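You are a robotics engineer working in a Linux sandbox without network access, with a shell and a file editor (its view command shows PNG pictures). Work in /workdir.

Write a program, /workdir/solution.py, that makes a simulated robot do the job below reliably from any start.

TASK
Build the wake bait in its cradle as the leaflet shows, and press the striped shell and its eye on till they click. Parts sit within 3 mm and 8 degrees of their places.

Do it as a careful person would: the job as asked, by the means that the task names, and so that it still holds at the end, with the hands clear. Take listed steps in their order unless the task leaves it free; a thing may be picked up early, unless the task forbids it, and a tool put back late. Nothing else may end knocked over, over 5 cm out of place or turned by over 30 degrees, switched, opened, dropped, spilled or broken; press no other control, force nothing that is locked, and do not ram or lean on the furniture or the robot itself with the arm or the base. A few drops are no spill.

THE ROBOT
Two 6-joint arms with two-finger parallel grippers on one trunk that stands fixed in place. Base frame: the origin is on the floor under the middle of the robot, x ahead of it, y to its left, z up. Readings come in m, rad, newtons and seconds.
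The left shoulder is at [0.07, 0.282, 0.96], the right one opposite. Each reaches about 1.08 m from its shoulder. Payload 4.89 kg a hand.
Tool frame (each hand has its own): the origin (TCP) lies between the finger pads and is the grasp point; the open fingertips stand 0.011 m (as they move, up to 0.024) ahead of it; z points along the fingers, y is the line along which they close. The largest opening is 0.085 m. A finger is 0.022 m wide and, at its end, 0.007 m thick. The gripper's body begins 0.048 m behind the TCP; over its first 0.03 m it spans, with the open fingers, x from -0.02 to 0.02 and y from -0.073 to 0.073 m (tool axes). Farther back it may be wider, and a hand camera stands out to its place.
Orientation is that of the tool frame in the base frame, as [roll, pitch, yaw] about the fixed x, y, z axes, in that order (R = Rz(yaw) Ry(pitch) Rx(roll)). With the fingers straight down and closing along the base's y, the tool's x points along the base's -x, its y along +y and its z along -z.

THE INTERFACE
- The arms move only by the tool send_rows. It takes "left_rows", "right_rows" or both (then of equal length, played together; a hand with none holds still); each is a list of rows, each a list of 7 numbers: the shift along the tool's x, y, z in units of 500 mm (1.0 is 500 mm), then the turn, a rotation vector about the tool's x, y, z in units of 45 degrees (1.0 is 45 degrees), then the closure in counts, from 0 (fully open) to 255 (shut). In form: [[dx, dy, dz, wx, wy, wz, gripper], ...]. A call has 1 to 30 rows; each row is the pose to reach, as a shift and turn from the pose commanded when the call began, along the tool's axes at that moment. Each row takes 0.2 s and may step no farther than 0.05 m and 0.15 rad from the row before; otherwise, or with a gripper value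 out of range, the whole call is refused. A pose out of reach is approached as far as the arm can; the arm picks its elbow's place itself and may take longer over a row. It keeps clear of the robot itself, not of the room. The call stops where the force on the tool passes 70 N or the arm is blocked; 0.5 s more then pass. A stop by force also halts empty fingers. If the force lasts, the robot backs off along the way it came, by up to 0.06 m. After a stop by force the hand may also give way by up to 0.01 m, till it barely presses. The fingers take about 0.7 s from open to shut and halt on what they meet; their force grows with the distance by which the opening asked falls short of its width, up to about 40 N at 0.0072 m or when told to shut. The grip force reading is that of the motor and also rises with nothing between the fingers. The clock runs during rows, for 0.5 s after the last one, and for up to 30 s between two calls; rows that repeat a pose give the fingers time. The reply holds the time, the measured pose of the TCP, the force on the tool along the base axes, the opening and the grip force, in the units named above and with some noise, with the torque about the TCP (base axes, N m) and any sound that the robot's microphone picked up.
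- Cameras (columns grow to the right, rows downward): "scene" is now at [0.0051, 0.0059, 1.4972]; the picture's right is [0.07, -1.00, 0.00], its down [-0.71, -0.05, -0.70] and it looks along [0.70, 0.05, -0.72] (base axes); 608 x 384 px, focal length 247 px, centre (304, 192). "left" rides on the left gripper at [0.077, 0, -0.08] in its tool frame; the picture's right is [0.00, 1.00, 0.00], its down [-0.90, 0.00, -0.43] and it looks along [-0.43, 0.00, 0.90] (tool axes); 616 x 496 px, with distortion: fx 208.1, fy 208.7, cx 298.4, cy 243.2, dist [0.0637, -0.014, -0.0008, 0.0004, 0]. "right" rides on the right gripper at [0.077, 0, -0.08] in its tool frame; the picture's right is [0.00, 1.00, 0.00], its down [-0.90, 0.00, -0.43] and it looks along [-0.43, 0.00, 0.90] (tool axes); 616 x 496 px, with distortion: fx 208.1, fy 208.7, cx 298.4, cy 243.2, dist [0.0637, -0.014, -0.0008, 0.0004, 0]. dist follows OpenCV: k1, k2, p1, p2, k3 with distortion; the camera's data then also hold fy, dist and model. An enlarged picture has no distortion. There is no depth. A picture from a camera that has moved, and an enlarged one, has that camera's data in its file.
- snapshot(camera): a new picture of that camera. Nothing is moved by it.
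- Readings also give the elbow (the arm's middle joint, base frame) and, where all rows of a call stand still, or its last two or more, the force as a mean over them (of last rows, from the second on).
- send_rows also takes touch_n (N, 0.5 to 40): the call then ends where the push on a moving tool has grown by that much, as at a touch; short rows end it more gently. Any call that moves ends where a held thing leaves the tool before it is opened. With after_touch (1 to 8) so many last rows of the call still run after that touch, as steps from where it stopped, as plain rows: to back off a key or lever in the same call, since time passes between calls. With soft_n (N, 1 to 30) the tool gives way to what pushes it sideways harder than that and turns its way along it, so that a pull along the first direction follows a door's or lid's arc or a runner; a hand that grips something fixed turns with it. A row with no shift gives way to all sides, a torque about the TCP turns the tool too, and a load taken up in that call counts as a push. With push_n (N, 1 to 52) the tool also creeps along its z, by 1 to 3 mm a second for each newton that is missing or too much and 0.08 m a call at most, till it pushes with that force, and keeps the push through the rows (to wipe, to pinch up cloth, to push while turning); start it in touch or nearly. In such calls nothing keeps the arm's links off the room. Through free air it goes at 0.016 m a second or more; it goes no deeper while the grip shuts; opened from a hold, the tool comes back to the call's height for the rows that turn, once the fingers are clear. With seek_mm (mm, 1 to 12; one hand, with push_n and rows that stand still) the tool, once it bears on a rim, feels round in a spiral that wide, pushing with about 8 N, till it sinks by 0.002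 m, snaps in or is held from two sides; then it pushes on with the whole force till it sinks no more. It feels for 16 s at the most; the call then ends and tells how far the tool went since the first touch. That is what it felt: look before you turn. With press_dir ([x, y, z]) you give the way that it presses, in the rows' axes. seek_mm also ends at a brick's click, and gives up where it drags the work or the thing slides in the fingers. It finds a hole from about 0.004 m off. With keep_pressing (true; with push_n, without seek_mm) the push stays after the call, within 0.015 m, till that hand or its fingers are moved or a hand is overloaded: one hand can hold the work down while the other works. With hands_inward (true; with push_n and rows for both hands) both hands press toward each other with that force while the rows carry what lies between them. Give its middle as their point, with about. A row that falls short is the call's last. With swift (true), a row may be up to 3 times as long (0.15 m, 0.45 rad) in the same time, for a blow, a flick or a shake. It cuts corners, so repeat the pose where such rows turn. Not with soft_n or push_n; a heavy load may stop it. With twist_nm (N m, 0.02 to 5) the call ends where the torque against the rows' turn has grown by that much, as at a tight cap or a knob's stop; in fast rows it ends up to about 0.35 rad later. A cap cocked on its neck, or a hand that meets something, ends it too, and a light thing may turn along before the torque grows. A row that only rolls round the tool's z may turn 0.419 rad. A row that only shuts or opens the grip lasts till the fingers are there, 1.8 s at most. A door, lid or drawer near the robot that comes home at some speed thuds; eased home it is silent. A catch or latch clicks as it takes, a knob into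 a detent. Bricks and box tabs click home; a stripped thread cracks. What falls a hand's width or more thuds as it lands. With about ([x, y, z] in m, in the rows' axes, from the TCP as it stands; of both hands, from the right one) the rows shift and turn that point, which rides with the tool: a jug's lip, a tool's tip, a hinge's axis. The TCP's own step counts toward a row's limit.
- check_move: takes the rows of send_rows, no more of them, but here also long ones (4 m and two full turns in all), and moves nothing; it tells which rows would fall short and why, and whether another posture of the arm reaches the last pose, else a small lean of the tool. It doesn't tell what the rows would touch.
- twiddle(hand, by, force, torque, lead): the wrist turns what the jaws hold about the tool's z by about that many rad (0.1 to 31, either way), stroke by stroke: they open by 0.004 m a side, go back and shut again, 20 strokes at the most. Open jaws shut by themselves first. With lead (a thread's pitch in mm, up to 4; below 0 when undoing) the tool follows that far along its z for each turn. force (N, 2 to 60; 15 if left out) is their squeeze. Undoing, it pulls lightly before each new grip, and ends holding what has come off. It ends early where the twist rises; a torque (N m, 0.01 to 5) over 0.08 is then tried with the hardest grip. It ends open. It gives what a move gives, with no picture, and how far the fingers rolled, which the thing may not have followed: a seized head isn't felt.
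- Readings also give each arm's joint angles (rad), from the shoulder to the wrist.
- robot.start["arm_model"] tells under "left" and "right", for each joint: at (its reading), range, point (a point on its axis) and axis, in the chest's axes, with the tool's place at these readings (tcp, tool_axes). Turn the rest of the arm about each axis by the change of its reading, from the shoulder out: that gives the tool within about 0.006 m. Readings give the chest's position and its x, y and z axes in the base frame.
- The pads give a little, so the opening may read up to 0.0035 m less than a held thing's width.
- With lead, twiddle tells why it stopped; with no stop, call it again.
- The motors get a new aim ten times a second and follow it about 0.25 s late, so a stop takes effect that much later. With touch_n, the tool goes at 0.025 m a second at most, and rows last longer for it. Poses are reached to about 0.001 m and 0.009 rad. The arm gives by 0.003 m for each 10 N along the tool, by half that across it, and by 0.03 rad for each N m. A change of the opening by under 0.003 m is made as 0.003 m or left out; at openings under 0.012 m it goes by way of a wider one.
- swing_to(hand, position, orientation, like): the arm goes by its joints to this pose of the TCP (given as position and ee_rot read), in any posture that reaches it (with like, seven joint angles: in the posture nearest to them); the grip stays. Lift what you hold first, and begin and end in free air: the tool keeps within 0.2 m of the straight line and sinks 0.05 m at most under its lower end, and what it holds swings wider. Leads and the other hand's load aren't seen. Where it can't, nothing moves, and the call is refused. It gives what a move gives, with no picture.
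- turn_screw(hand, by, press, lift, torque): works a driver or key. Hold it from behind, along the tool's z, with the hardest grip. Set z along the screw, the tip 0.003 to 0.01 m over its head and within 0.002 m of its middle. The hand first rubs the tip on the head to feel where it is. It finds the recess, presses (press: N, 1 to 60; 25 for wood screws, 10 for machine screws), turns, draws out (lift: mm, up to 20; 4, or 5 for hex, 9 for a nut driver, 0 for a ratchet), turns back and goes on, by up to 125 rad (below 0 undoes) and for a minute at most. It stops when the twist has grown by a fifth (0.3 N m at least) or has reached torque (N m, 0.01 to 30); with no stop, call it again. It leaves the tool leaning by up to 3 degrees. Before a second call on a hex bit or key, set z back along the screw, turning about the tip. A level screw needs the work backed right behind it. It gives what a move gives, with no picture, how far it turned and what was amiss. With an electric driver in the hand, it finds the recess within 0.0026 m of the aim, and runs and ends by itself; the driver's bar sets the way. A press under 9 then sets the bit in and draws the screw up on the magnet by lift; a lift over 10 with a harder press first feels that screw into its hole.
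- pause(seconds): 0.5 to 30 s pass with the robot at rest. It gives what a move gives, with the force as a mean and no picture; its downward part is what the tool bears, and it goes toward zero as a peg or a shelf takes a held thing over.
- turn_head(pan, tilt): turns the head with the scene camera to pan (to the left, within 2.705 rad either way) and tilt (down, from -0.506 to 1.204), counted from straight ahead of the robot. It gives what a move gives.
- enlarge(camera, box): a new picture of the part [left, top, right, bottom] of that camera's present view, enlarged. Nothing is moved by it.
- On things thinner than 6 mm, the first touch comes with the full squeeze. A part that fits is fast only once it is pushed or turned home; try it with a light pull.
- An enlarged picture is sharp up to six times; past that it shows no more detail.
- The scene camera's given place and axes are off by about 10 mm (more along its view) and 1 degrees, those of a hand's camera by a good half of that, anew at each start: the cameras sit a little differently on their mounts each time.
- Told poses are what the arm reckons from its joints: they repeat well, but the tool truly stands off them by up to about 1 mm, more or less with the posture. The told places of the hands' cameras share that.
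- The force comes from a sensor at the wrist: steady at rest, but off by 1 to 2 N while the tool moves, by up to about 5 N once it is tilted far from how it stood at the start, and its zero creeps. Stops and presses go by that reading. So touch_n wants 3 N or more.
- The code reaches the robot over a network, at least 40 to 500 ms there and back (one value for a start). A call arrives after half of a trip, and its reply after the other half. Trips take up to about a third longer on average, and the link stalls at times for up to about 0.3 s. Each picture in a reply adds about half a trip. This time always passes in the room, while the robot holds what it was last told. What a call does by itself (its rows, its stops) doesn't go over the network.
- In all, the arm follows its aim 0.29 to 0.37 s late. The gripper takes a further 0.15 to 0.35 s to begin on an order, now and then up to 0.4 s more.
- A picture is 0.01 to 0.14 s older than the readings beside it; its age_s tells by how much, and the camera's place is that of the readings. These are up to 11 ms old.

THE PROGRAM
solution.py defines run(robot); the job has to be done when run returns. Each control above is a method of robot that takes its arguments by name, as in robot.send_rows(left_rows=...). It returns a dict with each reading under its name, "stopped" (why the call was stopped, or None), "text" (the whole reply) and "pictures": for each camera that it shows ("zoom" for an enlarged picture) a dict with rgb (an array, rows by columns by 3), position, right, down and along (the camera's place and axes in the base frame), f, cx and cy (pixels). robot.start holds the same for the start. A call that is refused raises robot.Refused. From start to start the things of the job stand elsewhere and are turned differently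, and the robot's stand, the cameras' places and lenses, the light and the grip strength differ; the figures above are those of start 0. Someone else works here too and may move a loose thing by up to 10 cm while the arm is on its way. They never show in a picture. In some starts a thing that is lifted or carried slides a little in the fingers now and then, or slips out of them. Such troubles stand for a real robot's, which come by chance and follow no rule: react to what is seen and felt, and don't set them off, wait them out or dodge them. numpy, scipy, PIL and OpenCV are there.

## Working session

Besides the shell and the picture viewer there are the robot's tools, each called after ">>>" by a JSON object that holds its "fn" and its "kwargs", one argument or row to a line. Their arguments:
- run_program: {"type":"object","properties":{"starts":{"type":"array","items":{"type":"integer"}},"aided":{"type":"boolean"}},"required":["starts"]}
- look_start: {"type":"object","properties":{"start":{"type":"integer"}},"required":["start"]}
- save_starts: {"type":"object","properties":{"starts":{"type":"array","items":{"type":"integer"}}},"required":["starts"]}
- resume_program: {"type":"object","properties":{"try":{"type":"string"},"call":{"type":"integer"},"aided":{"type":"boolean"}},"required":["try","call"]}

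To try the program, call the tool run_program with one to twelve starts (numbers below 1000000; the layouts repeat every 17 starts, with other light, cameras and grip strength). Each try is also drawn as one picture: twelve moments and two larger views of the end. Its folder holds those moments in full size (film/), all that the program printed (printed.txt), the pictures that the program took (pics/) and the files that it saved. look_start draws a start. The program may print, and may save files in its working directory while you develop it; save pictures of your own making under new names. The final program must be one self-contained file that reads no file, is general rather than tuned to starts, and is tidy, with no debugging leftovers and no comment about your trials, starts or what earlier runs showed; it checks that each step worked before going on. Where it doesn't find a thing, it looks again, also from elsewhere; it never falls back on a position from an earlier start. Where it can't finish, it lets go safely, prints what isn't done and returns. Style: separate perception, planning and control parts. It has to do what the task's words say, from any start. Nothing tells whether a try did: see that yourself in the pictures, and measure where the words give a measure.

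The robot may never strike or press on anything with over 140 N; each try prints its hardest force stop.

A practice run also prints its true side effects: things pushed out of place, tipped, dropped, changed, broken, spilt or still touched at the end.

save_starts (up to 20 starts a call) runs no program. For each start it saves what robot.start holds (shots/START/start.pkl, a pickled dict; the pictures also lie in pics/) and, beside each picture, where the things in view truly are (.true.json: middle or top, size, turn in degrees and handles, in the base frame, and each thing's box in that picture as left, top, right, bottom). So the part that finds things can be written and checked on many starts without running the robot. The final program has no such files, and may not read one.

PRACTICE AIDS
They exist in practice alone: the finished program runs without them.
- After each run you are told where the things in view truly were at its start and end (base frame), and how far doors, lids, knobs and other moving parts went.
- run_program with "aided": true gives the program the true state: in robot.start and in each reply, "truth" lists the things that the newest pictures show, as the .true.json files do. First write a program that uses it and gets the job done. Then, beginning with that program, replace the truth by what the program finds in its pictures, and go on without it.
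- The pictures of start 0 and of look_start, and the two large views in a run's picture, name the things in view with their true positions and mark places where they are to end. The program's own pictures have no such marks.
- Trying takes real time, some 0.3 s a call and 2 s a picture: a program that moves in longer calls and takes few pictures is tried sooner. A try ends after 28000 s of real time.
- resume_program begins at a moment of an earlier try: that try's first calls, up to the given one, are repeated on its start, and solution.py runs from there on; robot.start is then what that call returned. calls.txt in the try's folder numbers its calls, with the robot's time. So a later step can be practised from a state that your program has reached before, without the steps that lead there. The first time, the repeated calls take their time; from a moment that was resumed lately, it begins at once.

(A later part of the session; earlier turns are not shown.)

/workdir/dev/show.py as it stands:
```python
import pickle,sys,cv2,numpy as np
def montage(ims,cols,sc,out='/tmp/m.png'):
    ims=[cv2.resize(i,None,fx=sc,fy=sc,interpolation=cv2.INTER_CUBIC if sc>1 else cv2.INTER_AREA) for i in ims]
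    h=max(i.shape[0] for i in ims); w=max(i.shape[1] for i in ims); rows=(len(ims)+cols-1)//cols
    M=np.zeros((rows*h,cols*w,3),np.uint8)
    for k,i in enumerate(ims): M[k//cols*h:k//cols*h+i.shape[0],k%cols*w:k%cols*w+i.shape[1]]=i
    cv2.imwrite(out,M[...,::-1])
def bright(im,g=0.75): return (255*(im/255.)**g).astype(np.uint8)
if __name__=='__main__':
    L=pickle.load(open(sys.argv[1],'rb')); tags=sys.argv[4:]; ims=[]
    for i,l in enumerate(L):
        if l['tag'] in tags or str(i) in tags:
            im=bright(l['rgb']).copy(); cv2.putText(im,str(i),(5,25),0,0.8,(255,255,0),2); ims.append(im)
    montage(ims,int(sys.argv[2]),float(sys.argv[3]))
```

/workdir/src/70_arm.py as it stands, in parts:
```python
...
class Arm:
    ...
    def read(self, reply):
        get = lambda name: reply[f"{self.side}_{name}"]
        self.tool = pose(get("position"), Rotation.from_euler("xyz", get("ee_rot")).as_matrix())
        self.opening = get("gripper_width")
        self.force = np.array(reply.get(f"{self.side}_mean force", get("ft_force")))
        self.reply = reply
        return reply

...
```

```bash
cd /workdir && ls && wc -l src/* dev/* && cat src/10_head.py src/15_solid.py src/20_hand.py src/25_kit.py
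```

```text
dev
pics
runs
shots
solution.py
src
start0
  110 src/10_head.py
   33 src/15_solid.py
   33 src/20_hand.py
   63 src/25_kit.py
   67 src/30_view.py
   40 src/32_maps.py
  146 src/34_fit.py
   60 src/50_kin.py
   49 src/70_arm.py
   31 dev/base0.py
   80 dev/base1.py
    4 dev/build.py
   31 dev/c1.py
   14 dev/e1.py
   28 dev/e2.py
   19 dev/e3.py
   44 dev/meas.py
    7 dev/mont.py
   17 dev/off.py
   14 dev/show.py
   12 dev/truths.py
  902 total
"""Build the wake bait in its cradle, in the order of the leaflet.

The file has five parts: geometry and the kit's measures, perception, planning, control, and the job.
Lengths are in metres; a pose is a 4x4 matrix in the base frame unless its name says otherwise.
"""
import itertools
from dataclasses import dataclass

import cv2
import numpy as np
from scipy import ndimage
from scipy.optimize import least_squares
from scipy.spatial import ConvexHull
from scipy.spatial.transform import Rotation

# ======================================================================================
# Geometry
# ======================================================================================

MM = 1e-3
X, Y, Z = np.eye(3)


class Trouble(Exception):
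    """A step did not work."""


def unit(v):
    v = np.asarray(v, float)
    return v / np.maximum(np.linalg.norm(v, axis=-1, keepdims=True), 1e-12)


def pose(p=(0, 0, 0), rot=np.eye(3)):
    p, rot = np.asarray(p, float), np.asarray(rot, float)
    out = np.zeros(np.broadcast_shapes(p.shape[:-1], rot.shape[:-2]) + (4, 4))
    out[..., :3, :3], out[..., :3, 3], out[..., 3, 3] = rot, p, 1
    return out


def shift(x=0.0, y=0.0, z=0.0):
    return pose([x, y, z])


def turn(axis, angle=1.0):
    vec = np.asarray(angle, float)[..., None] * np.asarray(axis, float)
    return pose(rot=Rotation.from_rotvec(vec.reshape(-1, 3)).as_matrix().reshape(vec.shape + (3,)))


def inv(t):
    return np.linalg.inv(t)


def place(t):
    return t[..., :3, 3]


def apply(t, points):
    return np.asarray(points) @ np.swapaxes(t[..., :3, :3], -1, -2) + (place(t) if t.ndim == 2 else place(t)[..., None, :])


def rotvec(t):
    return Rotation.from_matrix(t[..., :3, :3]).as_rotvec()


def heading(t):
    return np.arctan2(t[..., 1, 0], t[..., 0, 0])


def angle_between(a, b):
    return np.arccos(np.clip((unit(a) * unit(b)).sum(-1), -1, 1))


def swing(a, b):
    """The least turn that takes direction a to direction b."""
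    return turn(unit(np.cross(a, b)), angle_between(a, b))


def nudged(t, step):
    """The pose shifted by step[:3] and turned about its own origin by step[3:], along the outer axes."""
    return pose(place(t) + step[:3], (turn(step[3:]) @ t)[:3, :3])


def wrap(angle):
    return (angle + np.pi) % (2 * np.pi) - np.pi


def circle(radius, centre=(0, 0, 0), n=40):
    a = np.arange(n) * 2 * np.pi / n
    return np.c_[radius * np.cos(a), radius * np.sin(a), 0 * a] + centre


def lathe(profile, n=40):
    return np.vstack([circle(r * MM, (0, 0, z * MM), n) for r, z in profile])


def corners(xs, ys, zs):
    return np.array(list(itertools.product(xs, ys, zs)), float)


def trace(loop, step):
    """Evenly spaced points along a closed polygon, with their directions."""
    sides = np.roll(loop, -1, 0) - loop
    ends = np.cumsum(np.linalg.norm(sides, axis=1))
    count = max(8, int(ends[-1] / step))
    s = (np.arange(count) + 0.5) * ends[-1] / count
    i = np.searchsorted(ends, s)
    along = unit(sides[i])
    return loop[i] + sides[i] - along * (ends[i] - s)[:, None], along


class Solid:
    """A convex body, given by its corner points."""

    def __init__(self, points):
        hull = ConvexHull(points)
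        self.points = points[hull.vertices]
        self.planes = np.unique(hull.equations.round(6), axis=0)
        self.middle = self.points.mean(0)

    def silhouette(self, viewpoint):
        """The corner points on its outline, anticlockwise as seen from the viewpoint."""
        back = unit(viewpoint - self.middle)
        u = unit(np.cross(back, np.eye(3)[np.argmin(abs(back))]))
        rays = viewpoint - self.points
        flat = np.c_[rays @ u, rays @ np.cross(back, u)] / (rays @ back)[:, None]
        return self.points[cv2.convexHull(flat.astype(np.float32) * 1000, returnPoints=False)[:, 0]]

    def hides(self, points, viewpoint, margin=0.0):
        """Which points have this body, grown by the margin, between them and the viewpoint."""
        normals = self.planes[:, :3]
        start = points @ normals.T + self.planes[:, 3] - margin
        rate = (viewpoint - points) @ normals.T
        crossing = -start / np.where(abs(rate) < 1e-12, 1e-12, rate)
        enter = np.where(rate < 0, crossing, 0).max(1).clip(0)
        leave = np.where(rate >= 0, crossing, 1).min(1)
        return enter < leave


def box(xs, ys, zs):
    """A block from its bounds in millimetres."""
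    return Solid(corners(xs, ys, zs) * MM)


# ======================================================================================
# Measures of the hand
# ======================================================================================

FULL_OPENING = 85 * MM
DOWN = pose(rot=np.diag([-1.0, 1.0, -1.0]))


def tool_turn(yaw, lean=0.0):
    """Fingers down with the camera toward the robot, then leant (above 0 lifts the camera) and yawed."""
    return turn(Z, yaw) @ turn(Y, lean) @ DOWN


def tip_reach(opening):
    """How far the fingertips stand ahead of the tool's origin."""
    return np.sqrt(0.057 ** 2 - (opening / 2 - 0.006) ** 2) - 0.0327


def hand_blocks(opening, swept_to=None):
    """Bounds in millimetres of the blocks that enclose the hand; the pads may sweep to a smaller opening."""
    gap, tip = opening / 2 / MM, tip_reach(opening) / MM
    inner = gap if swept_to is None else swept_to / 2 / MM
    far = max(tip, tip_reach(2 * inner * MM) / MM)
    blocks = [((-20, 20), (-62, 62), (-100, -46)), ((-56, 38), (-38, 38), (-125, -82)),
              ((-40, 40), (-40, 40), (-190, -125)), ((60, 100), (-20, 20), (-120, -80))]
    for s in (1, -1):
        blocks += [((-11, 11), (s * inner, s * (gap + 7.5)), (tip - 38, far)),
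                   ((-7, 7), (s * (gap + 7), s * (gap + 13.5)), (tip - 38, tip - 6)),
                   ((-15, 15), (s * gap, s * (gap + 31)), (tip - 56, tip - 39)),
                   ((-20, 20), (s * gap, s * min(73, gap + 48)), (-80, tip - 56))]
    return blocks


# ======================================================================================
# Measures of the kit
# ======================================================================================

@dataclass(eq=False)
class Shape:
    """What a camera can see of a thing: convex bodies, flat rims (loop, normal), and thin bright lines."""
    name: str
    tint: str
    solids: list
    rims: tuple = ()
    lines: tuple = ()
    outlined: int = 1      # how many of the solids show their silhouette


def prism(profile, half_thickness):
    return Solid(np.array([(x, y, z) for y, z in profile for x in (-half_thickness, half_thickness)]) * MM)


def plug(radius):
    """Body and end faces of a chamfered cylinder 18 mm long."""
    body = Solid(lathe([(radius - 1, -9), (radius, -8), (radius, 8), (radius - 1, 9)]))
    return body, [(circle((radius - 1) * MM, s * 9 * MM * Z), s * Z) for s in (1, -1)]


def dome(side):
    """A shell's outer body, above (1) or below (-1) its flat face."""
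    a = np.linspace(0, np.pi, 17)
    across, up = np.sign(np.cos(a)) * abs(np.cos(a)) ** 0.6, np.sin(a).clip(0) ** 0.6
    return Solid(np.vstack([np.c_[0 * a + x, w * across, side * h * up] for x, w, h in STATIONS]))


# A shell's frame lies in its flat face, x toward the tail, y toward the back. Stations: x, half width, height.
STATIONS = MM * np.array([(-95, 6, 5), (-91, 12, 9), (-82, 18, 12.5), (-65, 23, 15.5), (-40, 26, 17.3),
                          (-10, 26.5, 17.5), (20, 25, 16.8), (50, 21, 15), (75, 16.5, 12.5), (95, 12, 10)])
OUTLINE = np.vstack([STATIONS * [1, -1, 0], STATIONS[::-1] * [1, 1, 0]])
SHELL_DEPTH = STATIONS[:, 2].max()
HANGER_SEATS = [shift(x * MM, y * MM) @ turn(Z, np.radians(wire))
                for x, y, wire in ((-78, 0, 180), (-46, -8.5, -90), (52, -4, -90), (78, 0, 0))]
SLUG_SEATS = [shift(x * MM, -8.5 * MM) for x in (-22, 2, 26)]
BALL_SEATS = [shift(x * MM, 10.5 * MM) for x in (-34, -10, 14)]
LIP_SEAT = shift(-63 * MM, -31 * MM)
POCKETS = [circle(r * MM, place(seat)) for seats, r in ((HANGER_SEATS, 5.27), (SLUG_SEATS, 5.77), (BALL_SEATS, 7.56))
           for seat in seats]
PEGS = MM * np.array([(-87.5, 21.7, 0), (-87.5, -21.7, 0), (68, 23.2, 0), (68, -23.2, 0), (101, 0, 0)])
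PLATE_HEIGHT, BOARD_HEIGHT = 15 * MM, 9 * MM

POCKETED = Shape("pocketed shell", "white", [dome(-1)], [(loop, Z) for loop in (OUTLINE, *POCKETS)], outlined=0)
STRIPED = Shape("striped shell", "paint", [dome(1)])
CRADLE = Shape("cradle", "blue", [box((-120, 120), (-60, 60), (-15, 0))]
               + [Solid(lathe([(5, 0), (5, 14), (3, 16)], 16) + peg) for peg in PEGS], lines=(OUTLINE,), outlined=0)
SLUG = Shape("slug", "grey", [plug(5.5)[0]], plug(5.5)[1])
BARREL = Shape("hanger", "brass", [plug(5)[0]], plug(5)[1])
WIRE = (np.array([(5.5, 0, 0), (19.5, 0, 0)]) * MM, circle(4.1 * MM, 24 * MM * X))
HANGER = Shape("hanger", "brass", BARREL.solids, BARREL.rims, WIRE)
BALL = Shape("ball", "grey", [Solid(lathe([(7 * np.sin(a), 7 * np.cos(a)) for a in np.linspace(0.1, np.pi - 0.1, 19)], 32))])
EYE = Shape("eye", "red", [Solid(lathe([(7, -2.5), (7, 3), (6, 5), (3.7, 6.5)])), Solid(lathe([(2.4, -6.5), (2.4, -2.5)], 20))],
            [(circle(3.7 * MM, 6.5 * MM * Z), Z), (circle(2.4 * MM, -6.5 * MM * Z), -Z)], outlined=2)
LIP = Shape("lip", "lime", [prism([(y, s * z) for y, z in side for s in (1, -1)], 1.5)
                            for side in (((-24, 11.5), (-19, 17.5), (-9, 17.5), (6, 8)), ((6, 7.5), (22.7, 7.5), (24, 6.2)))],
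            outlined=2)
```

```bash
cd /workdir && cat src/30_view.py src/32_maps.py src/34_fit.py
```

```text
# ======================================================================================
# Perception
# ======================================================================================

def camera_pose(picture):
    axes = np.transpose([picture["right"], picture["down"], picture["along"]])
    return pose(picture["position"], Rotation.from_matrix(axes).as_matrix())


class View:
    """A picture without distortion, with the pose of its camera."""

    def __init__(self, picture, camera, blockers=(), tool=None):
        self.rgb, self.f = picture["rgb"], picture["f"]
        self.centre = np.array([picture["cx"], picture["cy"]]) - 0.5
        self.camera, self.blockers, self.tool = camera, list(blockers), tool
        self.maps = Maps(self.rgb)

    @property
    def origin(self):
        return place(self.camera)

    def project(self, points):
        local = (points - self.origin) @ self.camera[:3, :3]
        return self.f * local[..., :2] / np.maximum(local[..., 2:], 1e-3) + self.centre

    def rays(self, pixels):
        flat = (np.asarray(pixels, float) - self.centre) / self.f
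        return np.concatenate([flat, np.ones_like(flat[..., :1])], -1) @ self.camera[:3, :3].T

    def on_level(self, pixels, height):
        rays = self.rays(pixels)
        return self.origin + rays * (height - self.origin[2]) / np.minimum(rays[..., 2:], -1e-3)

    def pixel_size(self, point):
        return (point - self.origin) @ self.camera[:3, 2] / self.f

    def inside(self, pixels, border=2):
        return ((pixels >= border) & (pixels < np.array(self.rgb.shape[1::-1]) - 1 - border)).all(-1)


class HandCamera:
    """A hand's camera: its lens, its told mount, and the corrections found for it."""

    def __init__(self, picture, tool):
        self.lens = {key: picture[key] for key in ("f", "fy", "cx", "cy", "dist")}
        self.size = np.array(picture["rgb"].shape[1::-1])
        self.told_mount = inv(tool) @ camera_pose(picture)
        self.mount = self.told_mount

    def frame(self, tool, target, span):
        """The box of the raw picture that shows the given width around a point."""
        local = apply(inv(tool @ self.mount), target)
        flat = local[:2] / local[2]
        square, lens = flat @ flat, self.lens
        bend = 1 + lens["dist"][0] * square + lens["dist"][1] * square ** 2
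        middle = flat * bend * [lens["f"], lens["fy"]] + [lens["cx"], lens["cy"]]
        half = self.size / 2 * np.clip(span * lens["f"] / local[2] / self.size[0], 1 / 6.1, 0.9)
        middle = np.clip(middle, half, self.size - half)
        return [int(round(v)) for v in (*(middle - half), *(middle + half))]

    def view(self, picture, opening):
        tool = camera_pose(picture) @ inv(self.told_mount)
        blockers = [(box(*bounds), tool) for bounds in hand_blocks(opening) if bounds[2][1] > -80]
        return View(picture, tool @ self.mount, blockers, tool)


def ramp(value, zero, one):
    return np.clip((value - zero) / (one - zero), 0, 1)


# Membership in a colour class, from red over green (a), green over blue (b) and brightness, all logarithmic.
TINTS = {
    "blue": lambda a, b, light: ramp(a + b, -0.18, -0.3) * ramp(b, -0.06, -0.14),
    "red": lambda a, b, light: ramp(a - 0.5 * b, 0.3, 0.55) * ramp(b, 0.8, 0.5),
    "brass": lambda a, b, light: ramp(b - 1.2 * a, 0.22, 0.42) * ramp(a, 0.04, 0.14) * ramp(a, 0.55, 0.4),
    "wood": lambda a, b, light: ramp(a, 0.12, 0.2) * ramp(a, 0.7, 0.5) * ramp(b, 0.18, 0.28) * ramp(b - 1.2 * a, 0.42, 0.22),
    "lime": lambda a, b, light: ramp(b - 1.5 * a, 0.1, 0.25) * ramp(a, -0.2, -0.1) * ramp(a, 0.2, 0.12) * ramp(b, 0.8, 0.6),
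    "paint": lambda a, b, light: ramp(b, 0.45, 0.7),
    "white": lambda a, b, light: ramp(light, 0.25, 0.5) * ramp(np.hypot(a - 0.04, b - 0.1), 0.22, 0.14),
    "grey": lambda a, b, light: ramp(np.hypot(a - 0.02, b - 0.05), 0.33, 0.2),
}


class Maps:
    """Images derived from a picture, each worked out when first asked for."""

    def __init__(self, rgb):
        self.log = np.log(cv2.GaussianBlur(rgb.astype(np.float32), (0, 0), 0.8) + 10)
        self.soft = cv2.GaussianBlur(rgb.astype(np.float32), (0, 0), 0.8)
        self.known = {}

    def tint(self, name):
        if name not in self.known:
            red, green, blue = cv2.split(self.log)
            light = green - np.percentile(green[::4, ::4], 35)
            self.known[name] = TINTS[name](red - green, green - blue, light).astype(np.float32)
        return self.known[name]


def sample(image, pixels):
    """Image values between the pixels."""
    flat = np.ascontiguousarray(pixels.reshape(-1, pixels.shape[-2], 2), np.float32)
    values = cv2.remap(image, flat, None, cv2.INTER_LINEAR, borderMode=cv2.BORDER_REPLICATE)
    return values.reshape(pixels.shape[:-1] + image.shape[2:])


@dataclass
class Marks:
    """Points on a thing's visible edges and lines in one view, with the picture's direction across each."""
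    points: np.ndarray
    across: np.ndarray
    kind: np.ndarray


SILHOUETTE, RIM, LINE = range(3)


def marks(shape, at, view, step, blockers=()):
    viewpoint = apply(inv(at), view.origin)
    loops = [(solid.silhouette(viewpoint), SILHOUETTE, solid) for solid in shape.solids[:shape.outlined]]
    loops += [(loop, RIM, None) for loop, normal in shape.rims if unit(viewpoint - loop.mean(0)) @ normal > 0.15]
    loops += [(loop, LINE, None) for loop in shape.lines]
    pieces = []
    for loop, kind, owner in loops:
        points, along = trace(loop, step)
        seen = np.ones(len(points), bool)
        for solid in shape.solids:
            if solid is not owner:
                seen &= ~solid.hides(points, viewpoint, 0.2 * MM if kind == SILHOUETTE else -0.2 * MM)
        pieces.append(np.c_[points, along, np.full(len(points), kind)][seen])
    table = np.vstack(pieces)
    points = apply(at, table[:, :3])
    pixels = view.project(points)
    along = unit(view.project(apply(at, table[:, :3] + 1e-4 * table[:, 3:6])) - pixels)
    seen = view.inside(pixels)
    for solid, where in (*view.blockers, *blockers):
        back = inv(where)
        seen &= ~solid.hides(apply(back, points), apply(back, view.origin), 0.6 * MM)
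    return Marks(table[seen, :3], np.c_[-along[:, 1], along[:, 0]][seen], table[seen, 6].astype(int))


def probe(view, found, at, reach, tint=None):
    """Search across each mark for its edge or line: where that lies in the picture, and how sure it is (0 to 1)."""
    size = view.pixel_size(place(at))
    reach = max(reach / size, 1.5)
    pitch, width = max(0.5, reach / 16), max(0.9, 0.6 * MM / size)
    offsets = np.arange(-np.ceil((reach + 3 * width) / pitch), np.ceil((reach + 3 * width) / pitch) + 1) * pitch
    pixels = view.project(apply(at, found.points))
    comb = pixels[:, None] + offsets[:, None] * found.across[:, None]
    beside = found.across[:, None, ::-1] * [1.5, -1.5]
    profile = (sample(view.maps.soft, comb + beside) + sample(view.maps.soft, comb - beside)) / 2
    level = 30 + ndimage.gaussian_filter1d(profile.mean(2), 3 / pitch, axis=1)
    slope = ndimage.gaussian_filter1d(profile, max(0.8 / pitch, 1), axis=1, order=1)
    response = np.linalg.norm(slope, axis=2) / min(pitch, 0.8) / level
    if tint:
        inner = sample(view.maps.tint(tint), comb - max(2.0, 0.5 * MM / size) * found.across[:, None])
        response *= np.where((found.kind == SILHOUETTE)[:, None], 0.1 + 0.9 * inner, 1)
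    ridge = -ndimage.gaussian_filter1d(profile.mean(2), width / pitch, axis=1, order=2) * width / pitch ** 2 / level
    response = np.where((found.kind == LINE)[:, None], 2 * width * ridge.clip(0), response)
    peaks = (response >= np.roll(response, 1, 1)) & (response >= np.roll(response, -1, 1)) & (abs(offsets) <= reach)
    best = (np.sqrt(response) * peaks * np.exp(-0.5 * (offsets / reach) ** 2)).argmax(1).clip(1, len(offsets) - 2)
    rows = np.arange(len(best))
    before, peak, after = (response[rows, best + i] for i in (-1, 0, 1))
    offset = offsets[best] + pitch * np.clip(0.5 * (before - after) / np.minimum(before - 2 * peak + after, -1e-9), -1, 1)
    sure = ramp(peak, 0.012, 0.05) * peaks[rows, best]
    return pixels + offset[:, None] * found.across, sure


@dataclass
class Fit:
    """A fitted pose, with the share of its marks that the pictures bear out."""
    pose: np.ndarray
    support: float


def fit(shape, at, views, reaches, slack, blockers=(), frame=np.eye(4)):
    """Fit a shape's pose to the edges in some views.

    The search narrows through the reaches (mm). Slack tells how far the guess may be off,
    along (mm) and about (degrees) the axes of the frame.
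    """
    guess, axes = at, np.kron(np.eye(2), frame[:3, :3].T)
    stiffness = axes.T @ np.diag(1 / np.r_[np.array(slack[:3]) * MM, np.radians(slack[3:])] ** 2) @ axes
    step = float(np.clip(np.ptp(shape.solids[0].points) / 70, 0.7 * MM, 1.6 * MM))
    support = 0.0
    for reach in np.array(reaches) * MM:
        clues = []
        for view in views:
            found = marks(shape, at, view, step, blockers)
            if len(found.points) >= 10:
                clues.append((view, found, *probe(view, found, at, reach, shape.tint)))
        if not clues:
            return Fit(at, 0.0)
        for narrowing in (1, 0.7, 0.5, 0.3):
            matrix = stiffness.copy()
            pull = stiffness @ np.r_[place(guess) - place(at), rotvec(guess @ inv(at))]
            votes = []
            for view, found, edges, sure in clues:
                points, size = apply(at, found.points), view.pixel_size(place(at))
                miss = ((edges - view.project(points)) * found.across).sum(1) * size
                rate = np.stack([((view.project(points + 1e-5 * axis) - view.project(points)) * found.across).sum(1)
                                 for axis in (X, Y, Z)], 1) * size / 1e-5
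                rate = np.c_[rate, np.cross(points - place(at), rate)]
                scale = max(reach * narrowing / 2, 0.6 * size, 0.08 * MM)
                weight = sure / (1 + (miss / scale) ** 2) ** 2 / (3 * scale) ** 2
                matrix += rate.T @ (rate * weight[:, None])
                pull += rate.T @ (miss * weight)
                votes.append(sure * (abs(miss) < max(1.2 * size, 0.3 * MM)))
            at = nudged(at, np.linalg.solve(matrix, pull))
        support = float(np.concatenate(votes).mean())
    return Fit(at, support)


def lying_guesses(shape, view, height, length, width):
    """Poses for a long flat thing of about this size (m), from the patches of its colour in a view."""
    mask = (view.maps.tint(shape.tint) > 0.5).astype(np.uint8)
    size = view.pixel_size(view.on_level(np.array(view.rgb.shape[1::-1]) / 2, height))
    mask = cv2.morphologyEx(mask, cv2.MORPH_CLOSE, np.ones((int(4 * MM / size) + 2,) * 2, np.uint8))
    guesses = []
    for contour in cv2.findContours(mask, cv2.RETR_EXTERNAL, cv2.CHAIN_APPROX_NONE)[0]:
        if len(contour) < 30:
            continue
        ground = view.on_level(contour[:, 0], height)[:, :2].astype(np.float32)
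        middle, sides, angle = cv2.minAreaRect(ground * 1000)
        error = abs(np.log(max(sides) * MM / length + 1e-9)) + abs(np.log(min(sides) * MM / width + 1e-9))
        if error < 0.6:
            yaw = np.radians(angle) + (np.pi / 2 if sides[1] > sides[0] else 0)
            guesses.append((error, shift(middle[0] * MM, middle[1] * MM, height) @ turn(Z, yaw)))
    return [at @ turn(Z, flip) for _, at in sorted(guesses, key=lambda g: g[0])[:3] for flip in (0, np.pi)]


def calibrate(camera, views, poses):
    """Correct a camera's mount so that its views agree on where the cradle is; returns that pose and the scatter (m)."""
    clues = []
    for view, at in zip(views, poses):
        found = marks(CRADLE, at, view, 2 * MM)
        edges, sure = probe(view, found, at, 0.8 * MM)
        clues.append((view, found.points[sure > 0.5], found.across[sure > 0.5], edges[sure > 0.5]))

    def misses(change):
        at, out = nudged(poses[0], change[6:]), []
        for view, points, across, edges in clues:
            view.camera = view.tool @ camera.told_mount @ nudged(np.eye(4), change[:6])
            out.append(((view.project(apply(at, points)) - edges) * across).sum(1) * view.pixel_size(place(at)) / MM)
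        return np.concatenate(out + [change[:6] * 10, change[9:11] * 200])

    result = least_squares(misses, np.zeros(12), loss="soft_l1", f_scale=0.15, x_scale=1e-3)
    scatter = np.percentile(abs(misses(result.x)), 90) * MM
    camera.mount = camera.told_mount @ nudged(np.eye(4), result.x[:6])
    return nudged(poses[0], result.x[6:]), scatter
```

```bash
cd /workdir && cat src/50_kin.py src/70_arm.py dev/build.py dev/off.py
```

```text
# ======================================================================================
# Planning
# ======================================================================================

class Kinematics:
    """Closed-form joint angles of one arm in its elbow-up posture."""

    def __init__(self, model, chest):
        moving = [0, 1, 3, 4, 5, 6]
        points, axes = np.array(model["point"])[moving] + chest, unit(np.array(model["axis"])[moving])
        tcp, ahead = np.array(model["tcp"]) + chest, np.array(model["tool_axes"][2])
        self.limits = np.array(model["range"])[moving]
        self.base = points[0]
        self.upper, self.fore = (np.linalg.norm(np.cross(points[i + 1] - points[i], axes[1])) for i in (1, 2))
        self.link = abs((points[5] - points[4]) @ axes[4])
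        self.hand = (tcp - points[4]) @ ahead
        self.offset = (tcp - self.hand * ahead - self.base) @ axes[1]
        self.mirror = np.sign(axes[0][2])

    def solve(self, tool):
        """For tool poses: the room left to the limits (m), the shoulder's pan, the hand's roll, and the wrist's joints."""
        ahead = tool[..., :3, 2]
        wrist = place(tool) - self.hand * ahead
        v = wrist - self.base
        pan = np.arctan2(v[..., 1], v[..., 0]) - np.arcsin(np.clip(self.offset / np.hypot(v[..., 0], v[..., 1]), -1, 1))
        forward = np.stack([np.cos(pan), np.sin(pan), 0 * pan], -1)
        side = np.cross(Z, forward)
        link = unit(np.cross(ahead, side))
        inner = wrist - self.link * link
        out, up = ((inner - self.base) * forward).sum(-1), (inner - self.base)[..., 2]
        span = np.hypot(out, up)
        roll = np.arctan2(-(tool[..., :3, 0] * np.cross(link, ahead)).sum(-1), -(tool[..., :3, 0] * link).sum(-1))
        room = np.minimum.reduce([self.upper + self.fore - span, span - 0.25,
                                  0.1 * (self.limits[5, 1] - abs(roll)),
                                  0.1 * (0.93 - abs((ahead * side).sum(-1)))])
        outer = inner - self.offset * side
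        joints = np.stack([wrist, inner, outer, outer + 0.2 * (self.base + 0.1 * Z - outer)], -2)
        return room, pan, roll, joints

    def room(self, tool):
        return self.solve(tool)[0]

    def split(self, tool):
        """A tool pose as its lean (a rotation vector) and its yaw, unwound the way the wrist has to turn."""
        lean = swing(-Z, tool[..., :3, 2])
        _, pan, roll, _ = self.solve(tool)
        near = pan + roll
        return rotvec(lean), near + wrap(heading(inv(lean) @ tool @ DOWN) - near)

    def between(self, start, goal, step, turn_step):
        """Poses on the way from start to goal, the goal included."""
        (lean0, yaw0), (lean1, yaw1) = self.split(start), self.split(goal)
        travel = place(goal) - place(start)
        angle = np.linalg.norm(lean1 - lean0) + abs(yaw1 - yaw0)
        count = max(1, int(np.ceil(max(np.linalg.norm(travel) / step, angle / turn_step))))
        s = np.arange(1, count + 1) / count
        rot = turn(lean0 + s[:, None] * (lean1 - lean0)) @ tool_turn(yaw0 + s * (yaw1 - yaw0))
        return pose(place(start) + s[:, None] * travel, rot[:, :3, :3])


# ======================================================================================
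# Control
# ======================================================================================

class Arm:
    """One arm with its gripper and camera."""

    def __init__(self, robot, side):
        self.robot, self.side = robot, side
        start = robot.start
        model, chest = start["arm_model"][side], np.array(start["chest position"])
        self.kin = Kinematics(model, chest)
        self.camera = HandCamera(start["pictures"][side], pose(model["tcp"] + chest, np.transpose(model["tool_axes"])))
        self.closure = 0
        self.read(start)

    def read(self, reply):
        get = lambda name: reply[f"{self.side}_{name}"]
        self.tool = pose(get("position"), Rotation.from_euler("xyz", get("ee_rot")).as_matrix())
        self.opening = get("gripper_width")
        self.force = np.array(reply.get(f"{self.side}_mean force", get("ft_force")))
        self.reply = reply
        return reply

    def play(self, poses, **options):
        """Send tool poses as rows; returns why the call was stopped, if it was."""
        steps = inv(self.tool) @ np.asarray(poses)
        rows = np.c_[place(steps) / 0.5, rotvec(steps) / (np.pi / 4), np.full(len(steps), self.closure)]
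        return self.read(self.robot.send_rows(**{f"{self.side}_rows": rows.tolist()}, **options))["stopped"]

    def glide(self, goal, step=0.04, turn_step=0.13, rest=0, **options):
        """Go straight to a pose and stay there for some rows; returns why it was stopped, if it was."""
        poses = [*self.kin.between(self.tool, goal, step, turn_step), *[goal] * rest]
        for i in range(0, len(poses), 20):
            stopped = self.play(poses[i:i + 20], **options)
            if stopped:
                return stopped
        return None

    def jaws(self, opening):
        self.closure = int(np.clip(round(255 * (1 - opening / FULL_OPENING)), 0, 255))
        self.play([self.tool] * 2)

    def look(self, target, span):
        """A picture of the given width (m) around a point."""
        frame = self.camera.frame(self.tool, target, span)
        return self.camera.view(self.robot.enlarge(camera=self.side, box=frame)["pictures"]["zoom"], self.opening)


import sys,glob
src=''.join(open(f).read() for f in sorted(glob.glob('/workdir/src/*.py')))
extra=''.join('\n\n'+open(f).read() for f in sys.argv[1:])
open('/workdir/solution.py','w').write(src.rstrip('\n')+'\n'+extra)
import glob,pickle,sys,time
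exec(''.join(open(f).read() for f in sorted(glob.glob('/workdir/src/*.py'))))
sys.path.insert(0,'/workdir/dev')
from show import montage,bright
np.set_printoptions(precision=3,suppress=True,linewidth=170)
def cams(start):
    d=pickle.load(open(f'/workdir/shots/{start%17}/start.pkl','rb')); c=np.array(d['chest position'])
    return {h:HandCamera(d['pictures'][h],pose(d['arm_model'][h]['tcp']+c,np.transpose(d['arm_model'][h]['tool_axes']))) for h in('left','right')}
def overlay(view,items,crop=None,sc=1,step=1e-3):
    im=cv2.resize(bright(view.rgb),None,fx=sc,fy=sc,interpolation=cv2.INTER_CUBIC)
    for shape,at in items:
        m=marks(shape,at,view,step)
        for u,k in zip(view.project(apply(at,m.points)),m.kind): cv2.circle(im,tuple(((u+.5)*sc*16-8).astype(int)),12,[(0,255,255),(255,0,255),(0,255,0)][k],-1,cv2.LINE_AA,4)
    if crop is not None:
        c,h=crop; u=(view.project(c)*sc).astype(int); im=cv2.getRectSubPix(im,(h,h),(float(u[0]),float(u[1])))
    return im
def desc(T): return f"{place(T)*1e3} rpy {Rotation.from_matrix(T[:3,:3]).as_euler('xyz',degrees=True)}"
```

```bash
cd /workdir && cat dev/c1.py dev/show.py dev/truths.py; ls runs runs/006_start0 runs/004_start1 shots/0; python3 - <<'E'
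import json,glob
f=glob.glob('/workdir/shots/1/**/*scene*.true.json',recursive=True)[0]
print(open(f).read()[:3500])
E
```

```text
import pickle
np.set_printoptions(precision=4,suppress=True,linewidth=160)
LOG=[]
def shot(arm,tag,target,span):
    fr=arm.camera.frame(arm.tool,target,span); r=arm.robot.enlarge(camera=arm.side,box=fr)
    LOG.append(dict(r['pictures']['zoom'],hand=arm.side,tag=tag,w=arm.opening,tool=arm.tool,target=target,truth=r.get('truth')))
def aim(arm,target,dist,yaw,lean,off):
    R=tool_turn(yaw,lean); a=0.445+off
    T=pose(target-R[:3,:3]@(np.array([-np.sin(a),0,np.cos(a)])*dist+place(arm.camera.mount)),R[:3,:3])
    if arm.kin.room(T)<0.003: print('no reach',arm.side,target,yaw,lean); return False
    s=arm.glide(T,rest=2)
    if s: print(s)
    return True
def run(robot):
    L,R=Arm(robot,'left'),Arm(robot,'right')
    tr={t['name']:np.array(t['centre']) for t in robot.start['truth']}
    B=tr['diving lip']+[0.066,0.245,-0.019]; C=tr['lure cradle']
    for a,s in((L,1),(R,-1)): a.glide(pose([0.42,0.45*s,1.08])@DOWN)
    p=robot.snapshot(camera='scene')['pictures']['scene']; LOG.append(dict(p,tag='scene'))
    u=View(p,camera_pose(p)).project(B); w=0.55*p['f']
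    LOG.append(dict(robot.enlarge(camera='scene',box=[int(u[0]-w),int(u[1]-w*.63),int(u[0]+w),int(u[1]+w*.63)])['pictures']['zoom'],tag='scene'))
    for a,s in((L,1),(R,-1)):
        for dist,yaw,lean,off in ((0.26,0,-0.1,-0.05),(0.2,0,-0.45,0.05),(0.24,s*1.4,-0.4,0.0),(0.22,s*1.4,0.0,-0.4),(0.22,s*2.6,0.15,-0.1),(0.24,-s*1.3,0.1,-0.1)):
            if aim(a,C,dist,yaw,lean,off): shot(a,'cradle',C,0.27)
        for dx,yaw,lean,ys in((0.05,s*2.6,0.15,(0.0,0.17,0.32)),(-0.06,0,-0.05,(0.32,0.17,0.0))):
            for y in ys:
                if y==0 and (dx>0)==(s>0): continue
                T=B+[dx,s*y,0]
                if aim(a,T,0.3,yaw,lean,-0.25): shot(a,'survey',T,0.44)
        a.glide(pose([0.42,0.45*s,1.08])@DOWN)
    pickle.dump((LOG,robot.start['truth'],{a.side:a.camera for a in ()}),open('log.pkl','wb'))
import pickle,sys,cv2,numpy as np
def montage(ims,cols,sc,out='/tmp/m.png'):
    ims=[cv2.resize(i,None,fx=sc,fy=sc,interpolation=cv2.INTER_CUBIC if sc>1 else cv2.INTER_AREA) for i in ims]
    h=max(i.shape[0] for i in ims); w=max(i.shape[1] for i in ims); rows=(len(ims)+cols-1)//cols
    M=np.zeros((rows*h,cols*w,3),np.uint8)
    for k,i in enumerate(ims): M[k//cols*h:k//cols*h+i.shape[0],k%cols*w:k%cols*w+i.shape[1]]=i
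    cv2.imwrite(out,M[...,::-1])
def bright(im,g=0.75): return (255*(im/255.)**g).astype(np.uint8)
if __name__=='__main__':
    L=pickle.load(open(sys.argv[1],'rb')); tags=sys.argv[4:]; ims=[]
    for i,l in enumerate(L):
        if l['tag'] in tags or str(i) in tags:
            im=bright(l['rgb']).copy(); cv2.putText(im,str(i),(5,25),0,0.8,(255,255,0),2); ims.append(im)
    montage(ims,int(sys.argv[2]),float(sys.argv[3]))
import json,glob,pickle
for s in range(17):
    th={}
    for c in ('scene','right','left'):
        d=json.load(open(f'shots/{s}/pics/000_{c}.true.json'))
        for t in d['things']:
            th[(t['name'],tuple(t['centre']))]=t
    d=pickle.load(open(f'shots/{s}/start.pkl','rb'))
    print('==',s,d['left_position'],d['right_position'],d['chest position'],d['head pan, tilt'])
    for k in sorted(th):
        t=th[k]
        print('   ',t['name'],t['centre'],t.get('size'),t.get('yaw'),t.get('tilt'),t.get('foot_top_z'))
runs:
002_start0
003_start0
004_start1
005_start1
006_start0
006_start15
006_start3
006_start5
006_start6
006_start8

runs/004_start1:
calls.txt
film
film.png
log.pkl
pics
printed.txt
solution.py

runs/006_start0:
calls.txt
film
film.png
log.pkl
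pics
printed.txt
solution.py

shots/0:
pics
start.pkl
{"time_s": 0.0, "things": [{"name": "lure cradle", "centre": [0.736, 0.025, 0.764], "size": [0.24, 0.12, 0.031], "yaw": -90.0, "tilt": 0, "foot_top_z": [0.749, 0.78], "box": [244, 180, 316, 209]}, {"name": "pocketed lure shell", "centre": [0.891, 0.155, 0.758], "size": [0.19, 0.053, 0.018], "yaw": -88.0, "tilt": 2, "foot_top_z": [0.748, 0.767], "box": [222, 160, 272, 171]}, {"name": "ballast slug", "centre": [0.682, 0.314, 0.749], "size": [0.011, 0.011, 0.018], "yaw": 82.0, "tilt": 0, "foot_top_z": [0.74, 0.758]}, {"name": "rattle ball", "centre": [0.671, 0.205, 0.767], "size": [0.014, 0.014, 0.014], "yaw": -90.0, "tilt": 0, "foot_top_z": [0.76, 0.774]}, {"name": "ballast slug", "centre": [0.645, -0.021, 0.758], "size": [0.011, 0.011, 0.018], "yaw": 158.0, "tilt": 0, "foot_top_z": [0.749, 0.767]}, {"name": "rattle ball", "centre": [0.721, 0.205, 0.767], "size": [0.014, 0.014, 0.014], "yaw": -90.0, "tilt": 0, "foot_top_z": [0.76, 0.774]}, {"name": "ballast slug", "centre": [0.669, 0.239, 0.758], "size": [0.011, 0.011, 0.018], "yaw": -146.0, "tilt": 0, "foot_top_z": [0.749, 0.767]}, {"name": "rattle ball", "centre": [0.771, 0.205, 0.767], "size": [0.014, 0.014, 0.014], "yaw": -90.0, "tilt": 0, "foot_top_z": [0.76, 0.774]}, {"name": "hook hanger", "centre": [0.885, -0.222, 0.758], "size": [0.034, 0.01, 0.018], "yaw": 86.0, "tilt": 0, "foot_top_z": [0.749, 0.767]}, {"name": "hook hanger", "centre": [0.819, -0.038, 0.758], "size": [0.034, 0.01, 0.018], "yaw": 95.0, "tilt": 0, "foot_top_z": [0.749, 0.767]}, {"name": "hook hanger", "centre": [0.832, 0.052, 0.758], "size": [0.034, 0.01, 0.018], "yaw": 130.0, "tilt": 0, "foot_top_z": [0.749, 0.767]}, {"name": "hook hanger", "centre": [0.635, -0.213, 0.758], "size": [0.034, 0.01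, 0.018], "yaw": 25.0, "tilt": 0, "foot_top_z": [0.749, 0.767]}, {"name": "diving lip", "centre": [0.73, -0.22, 0.768], "size": [0.003, 0.048, 0.035], "yaw": -90.0, "tilt": 0, "foot_top_z": [0.751, 0.786]}, {"name": "striped lure shell", "centre": [0.891, -0.085, 0.758], "size": [0.19, 0.053, 0.018], "yaw": -92.0, "tilt": 0, "foot_top_z": [0.749, 0.766], "box": [285, 160, 334, 171]}, {"name": "lure eye", "centre": [0.778, -0.183, 0.756], "size": [0.014, 0.014, 0.013], "yaw": 37.0, "tilt": 0, "foot_top_z": [0.749, 0.762]}, {"name": "teal t-shirt", "centre": [0.776, 0.464, 0.779], "corners": [[0.691, 0.502, 0.754], [0.708, 0.355, 0.748], [0.876, 0.436, 0.75], [0.841, 0.563, 0.753]], "top_z": 0.872, "own_corners": [[0.771, 0.383, 0.746], [0.753, 0.459, 0.745], [0.874, 0.48, 0.745], [0.703, 0.403, 0.747]], "lies_open": 0.17, "neck": [0.829, 0.555, 0.746], "box": [128, 158, 183, 206]}]}
```

View /workdir/start0/pics/000_scene.png

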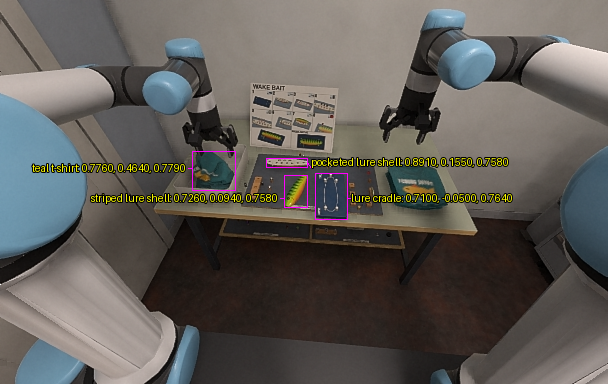

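```bash
cd /workdir && python3 - <<'E'
import pickle,sys
sys.path.insert(0,'dev')
from show import *
L=pickle.load(open('runs/006_start0/log.pkl','rb'))[0]
print([(i,l['tag'],l.get('hand')) for i,l in enumerate(L)])
ims=[bright(l['rgb']) for l in L if l['tag']=='survey']
montage(ims[:9],3,0.9,'/tmp/m.png')
L=pickle.load(open('runs/004_start1/log.pkl','rb'))
print([(i,l['tag']) for i,l in enumerate(L)])
E
python3 dev/show.py runs/004_start1/log.pkl 5 0.6 lip eye hanger block striped pocketed ball slug && cp /tmp/m.png /tmp/m2.png
python3 - <<'E'
import pickle,sys
sys.path.insert(0,'/workdir/dev')
from show import *
L=pickle.load(open('/workdir/runs/006_start0/log.pkl','rb'))[0]
ims=[bright(l['rgb']) for l in L if l['tag']=='survey']
montage(ims[:9],3,0.9,'/tmp/m.png')
E
```

```text
[(0, 'scene', None), (1, 'scene', None), (2, 'cradle', 'left'), (3, 'cradle', 'left'), (4, 'cradle', 'left'), (5, 'cradle', 'left'), (6, 'cradle', 'left'), (7, 'survey', 'left'), (8, 'survey', 'left'), (9, 'survey', 'left'), (10, 'survey', 'left'), (11, 'survey', 'left'), (12, 'cradle', 'right'), (13, 'cradle', 'right'), (14, 'cradle', 'right'), (15, 'cradle', 'right'), (16, 'cradle', 'right'), (17, 'cradle', 'right'), (18, 'survey', 'right'), (19, 'survey', 'right'), (20, 'survey', 'right'), (21, 'survey', 'right'), (22, 'survey', 'right')]
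[(0, 'cradle'), (1, 'cradle'), (2, 'cradle'), (3, 'cradle'), (4, 'cradle'), (5, 'lip'), (6, 'lip'), (7, 'lip'), (8, 'lip'), (9, 'eye'), (10, 'eye'), (11, 'eye'), (12, 'eye'), (13, 'hanger'), (14, 'hanger'), (15, 'block'), (16, 'block'), (17, 'block'), (18, 'block'), (19, 'striped'), (20, 'striped'), (21, 'striped'), (22, 'striped'), (23, 'striped'), (24, 'striped'), (25, 'pocketed'), (26, 'pocketed'), (27, 'pocketed'), (28, 'pocketed'), (29, 'pocketed'), (30, 'pocketed'), (31, 'pocketed'), (32, 'pocketed'), (33, 'pocketed'), (34, 'pocketed'), (35, 'pocketed'), (36, 'pocketed'), (37, 'pocketed'), (38, 'pocketed'), (39, 'pocketed'), (40, 'ball'), (41, 'ball'), (42, 'ball'), (43, 'slug'), (44, 'slug'), (45, 'slug')]
```

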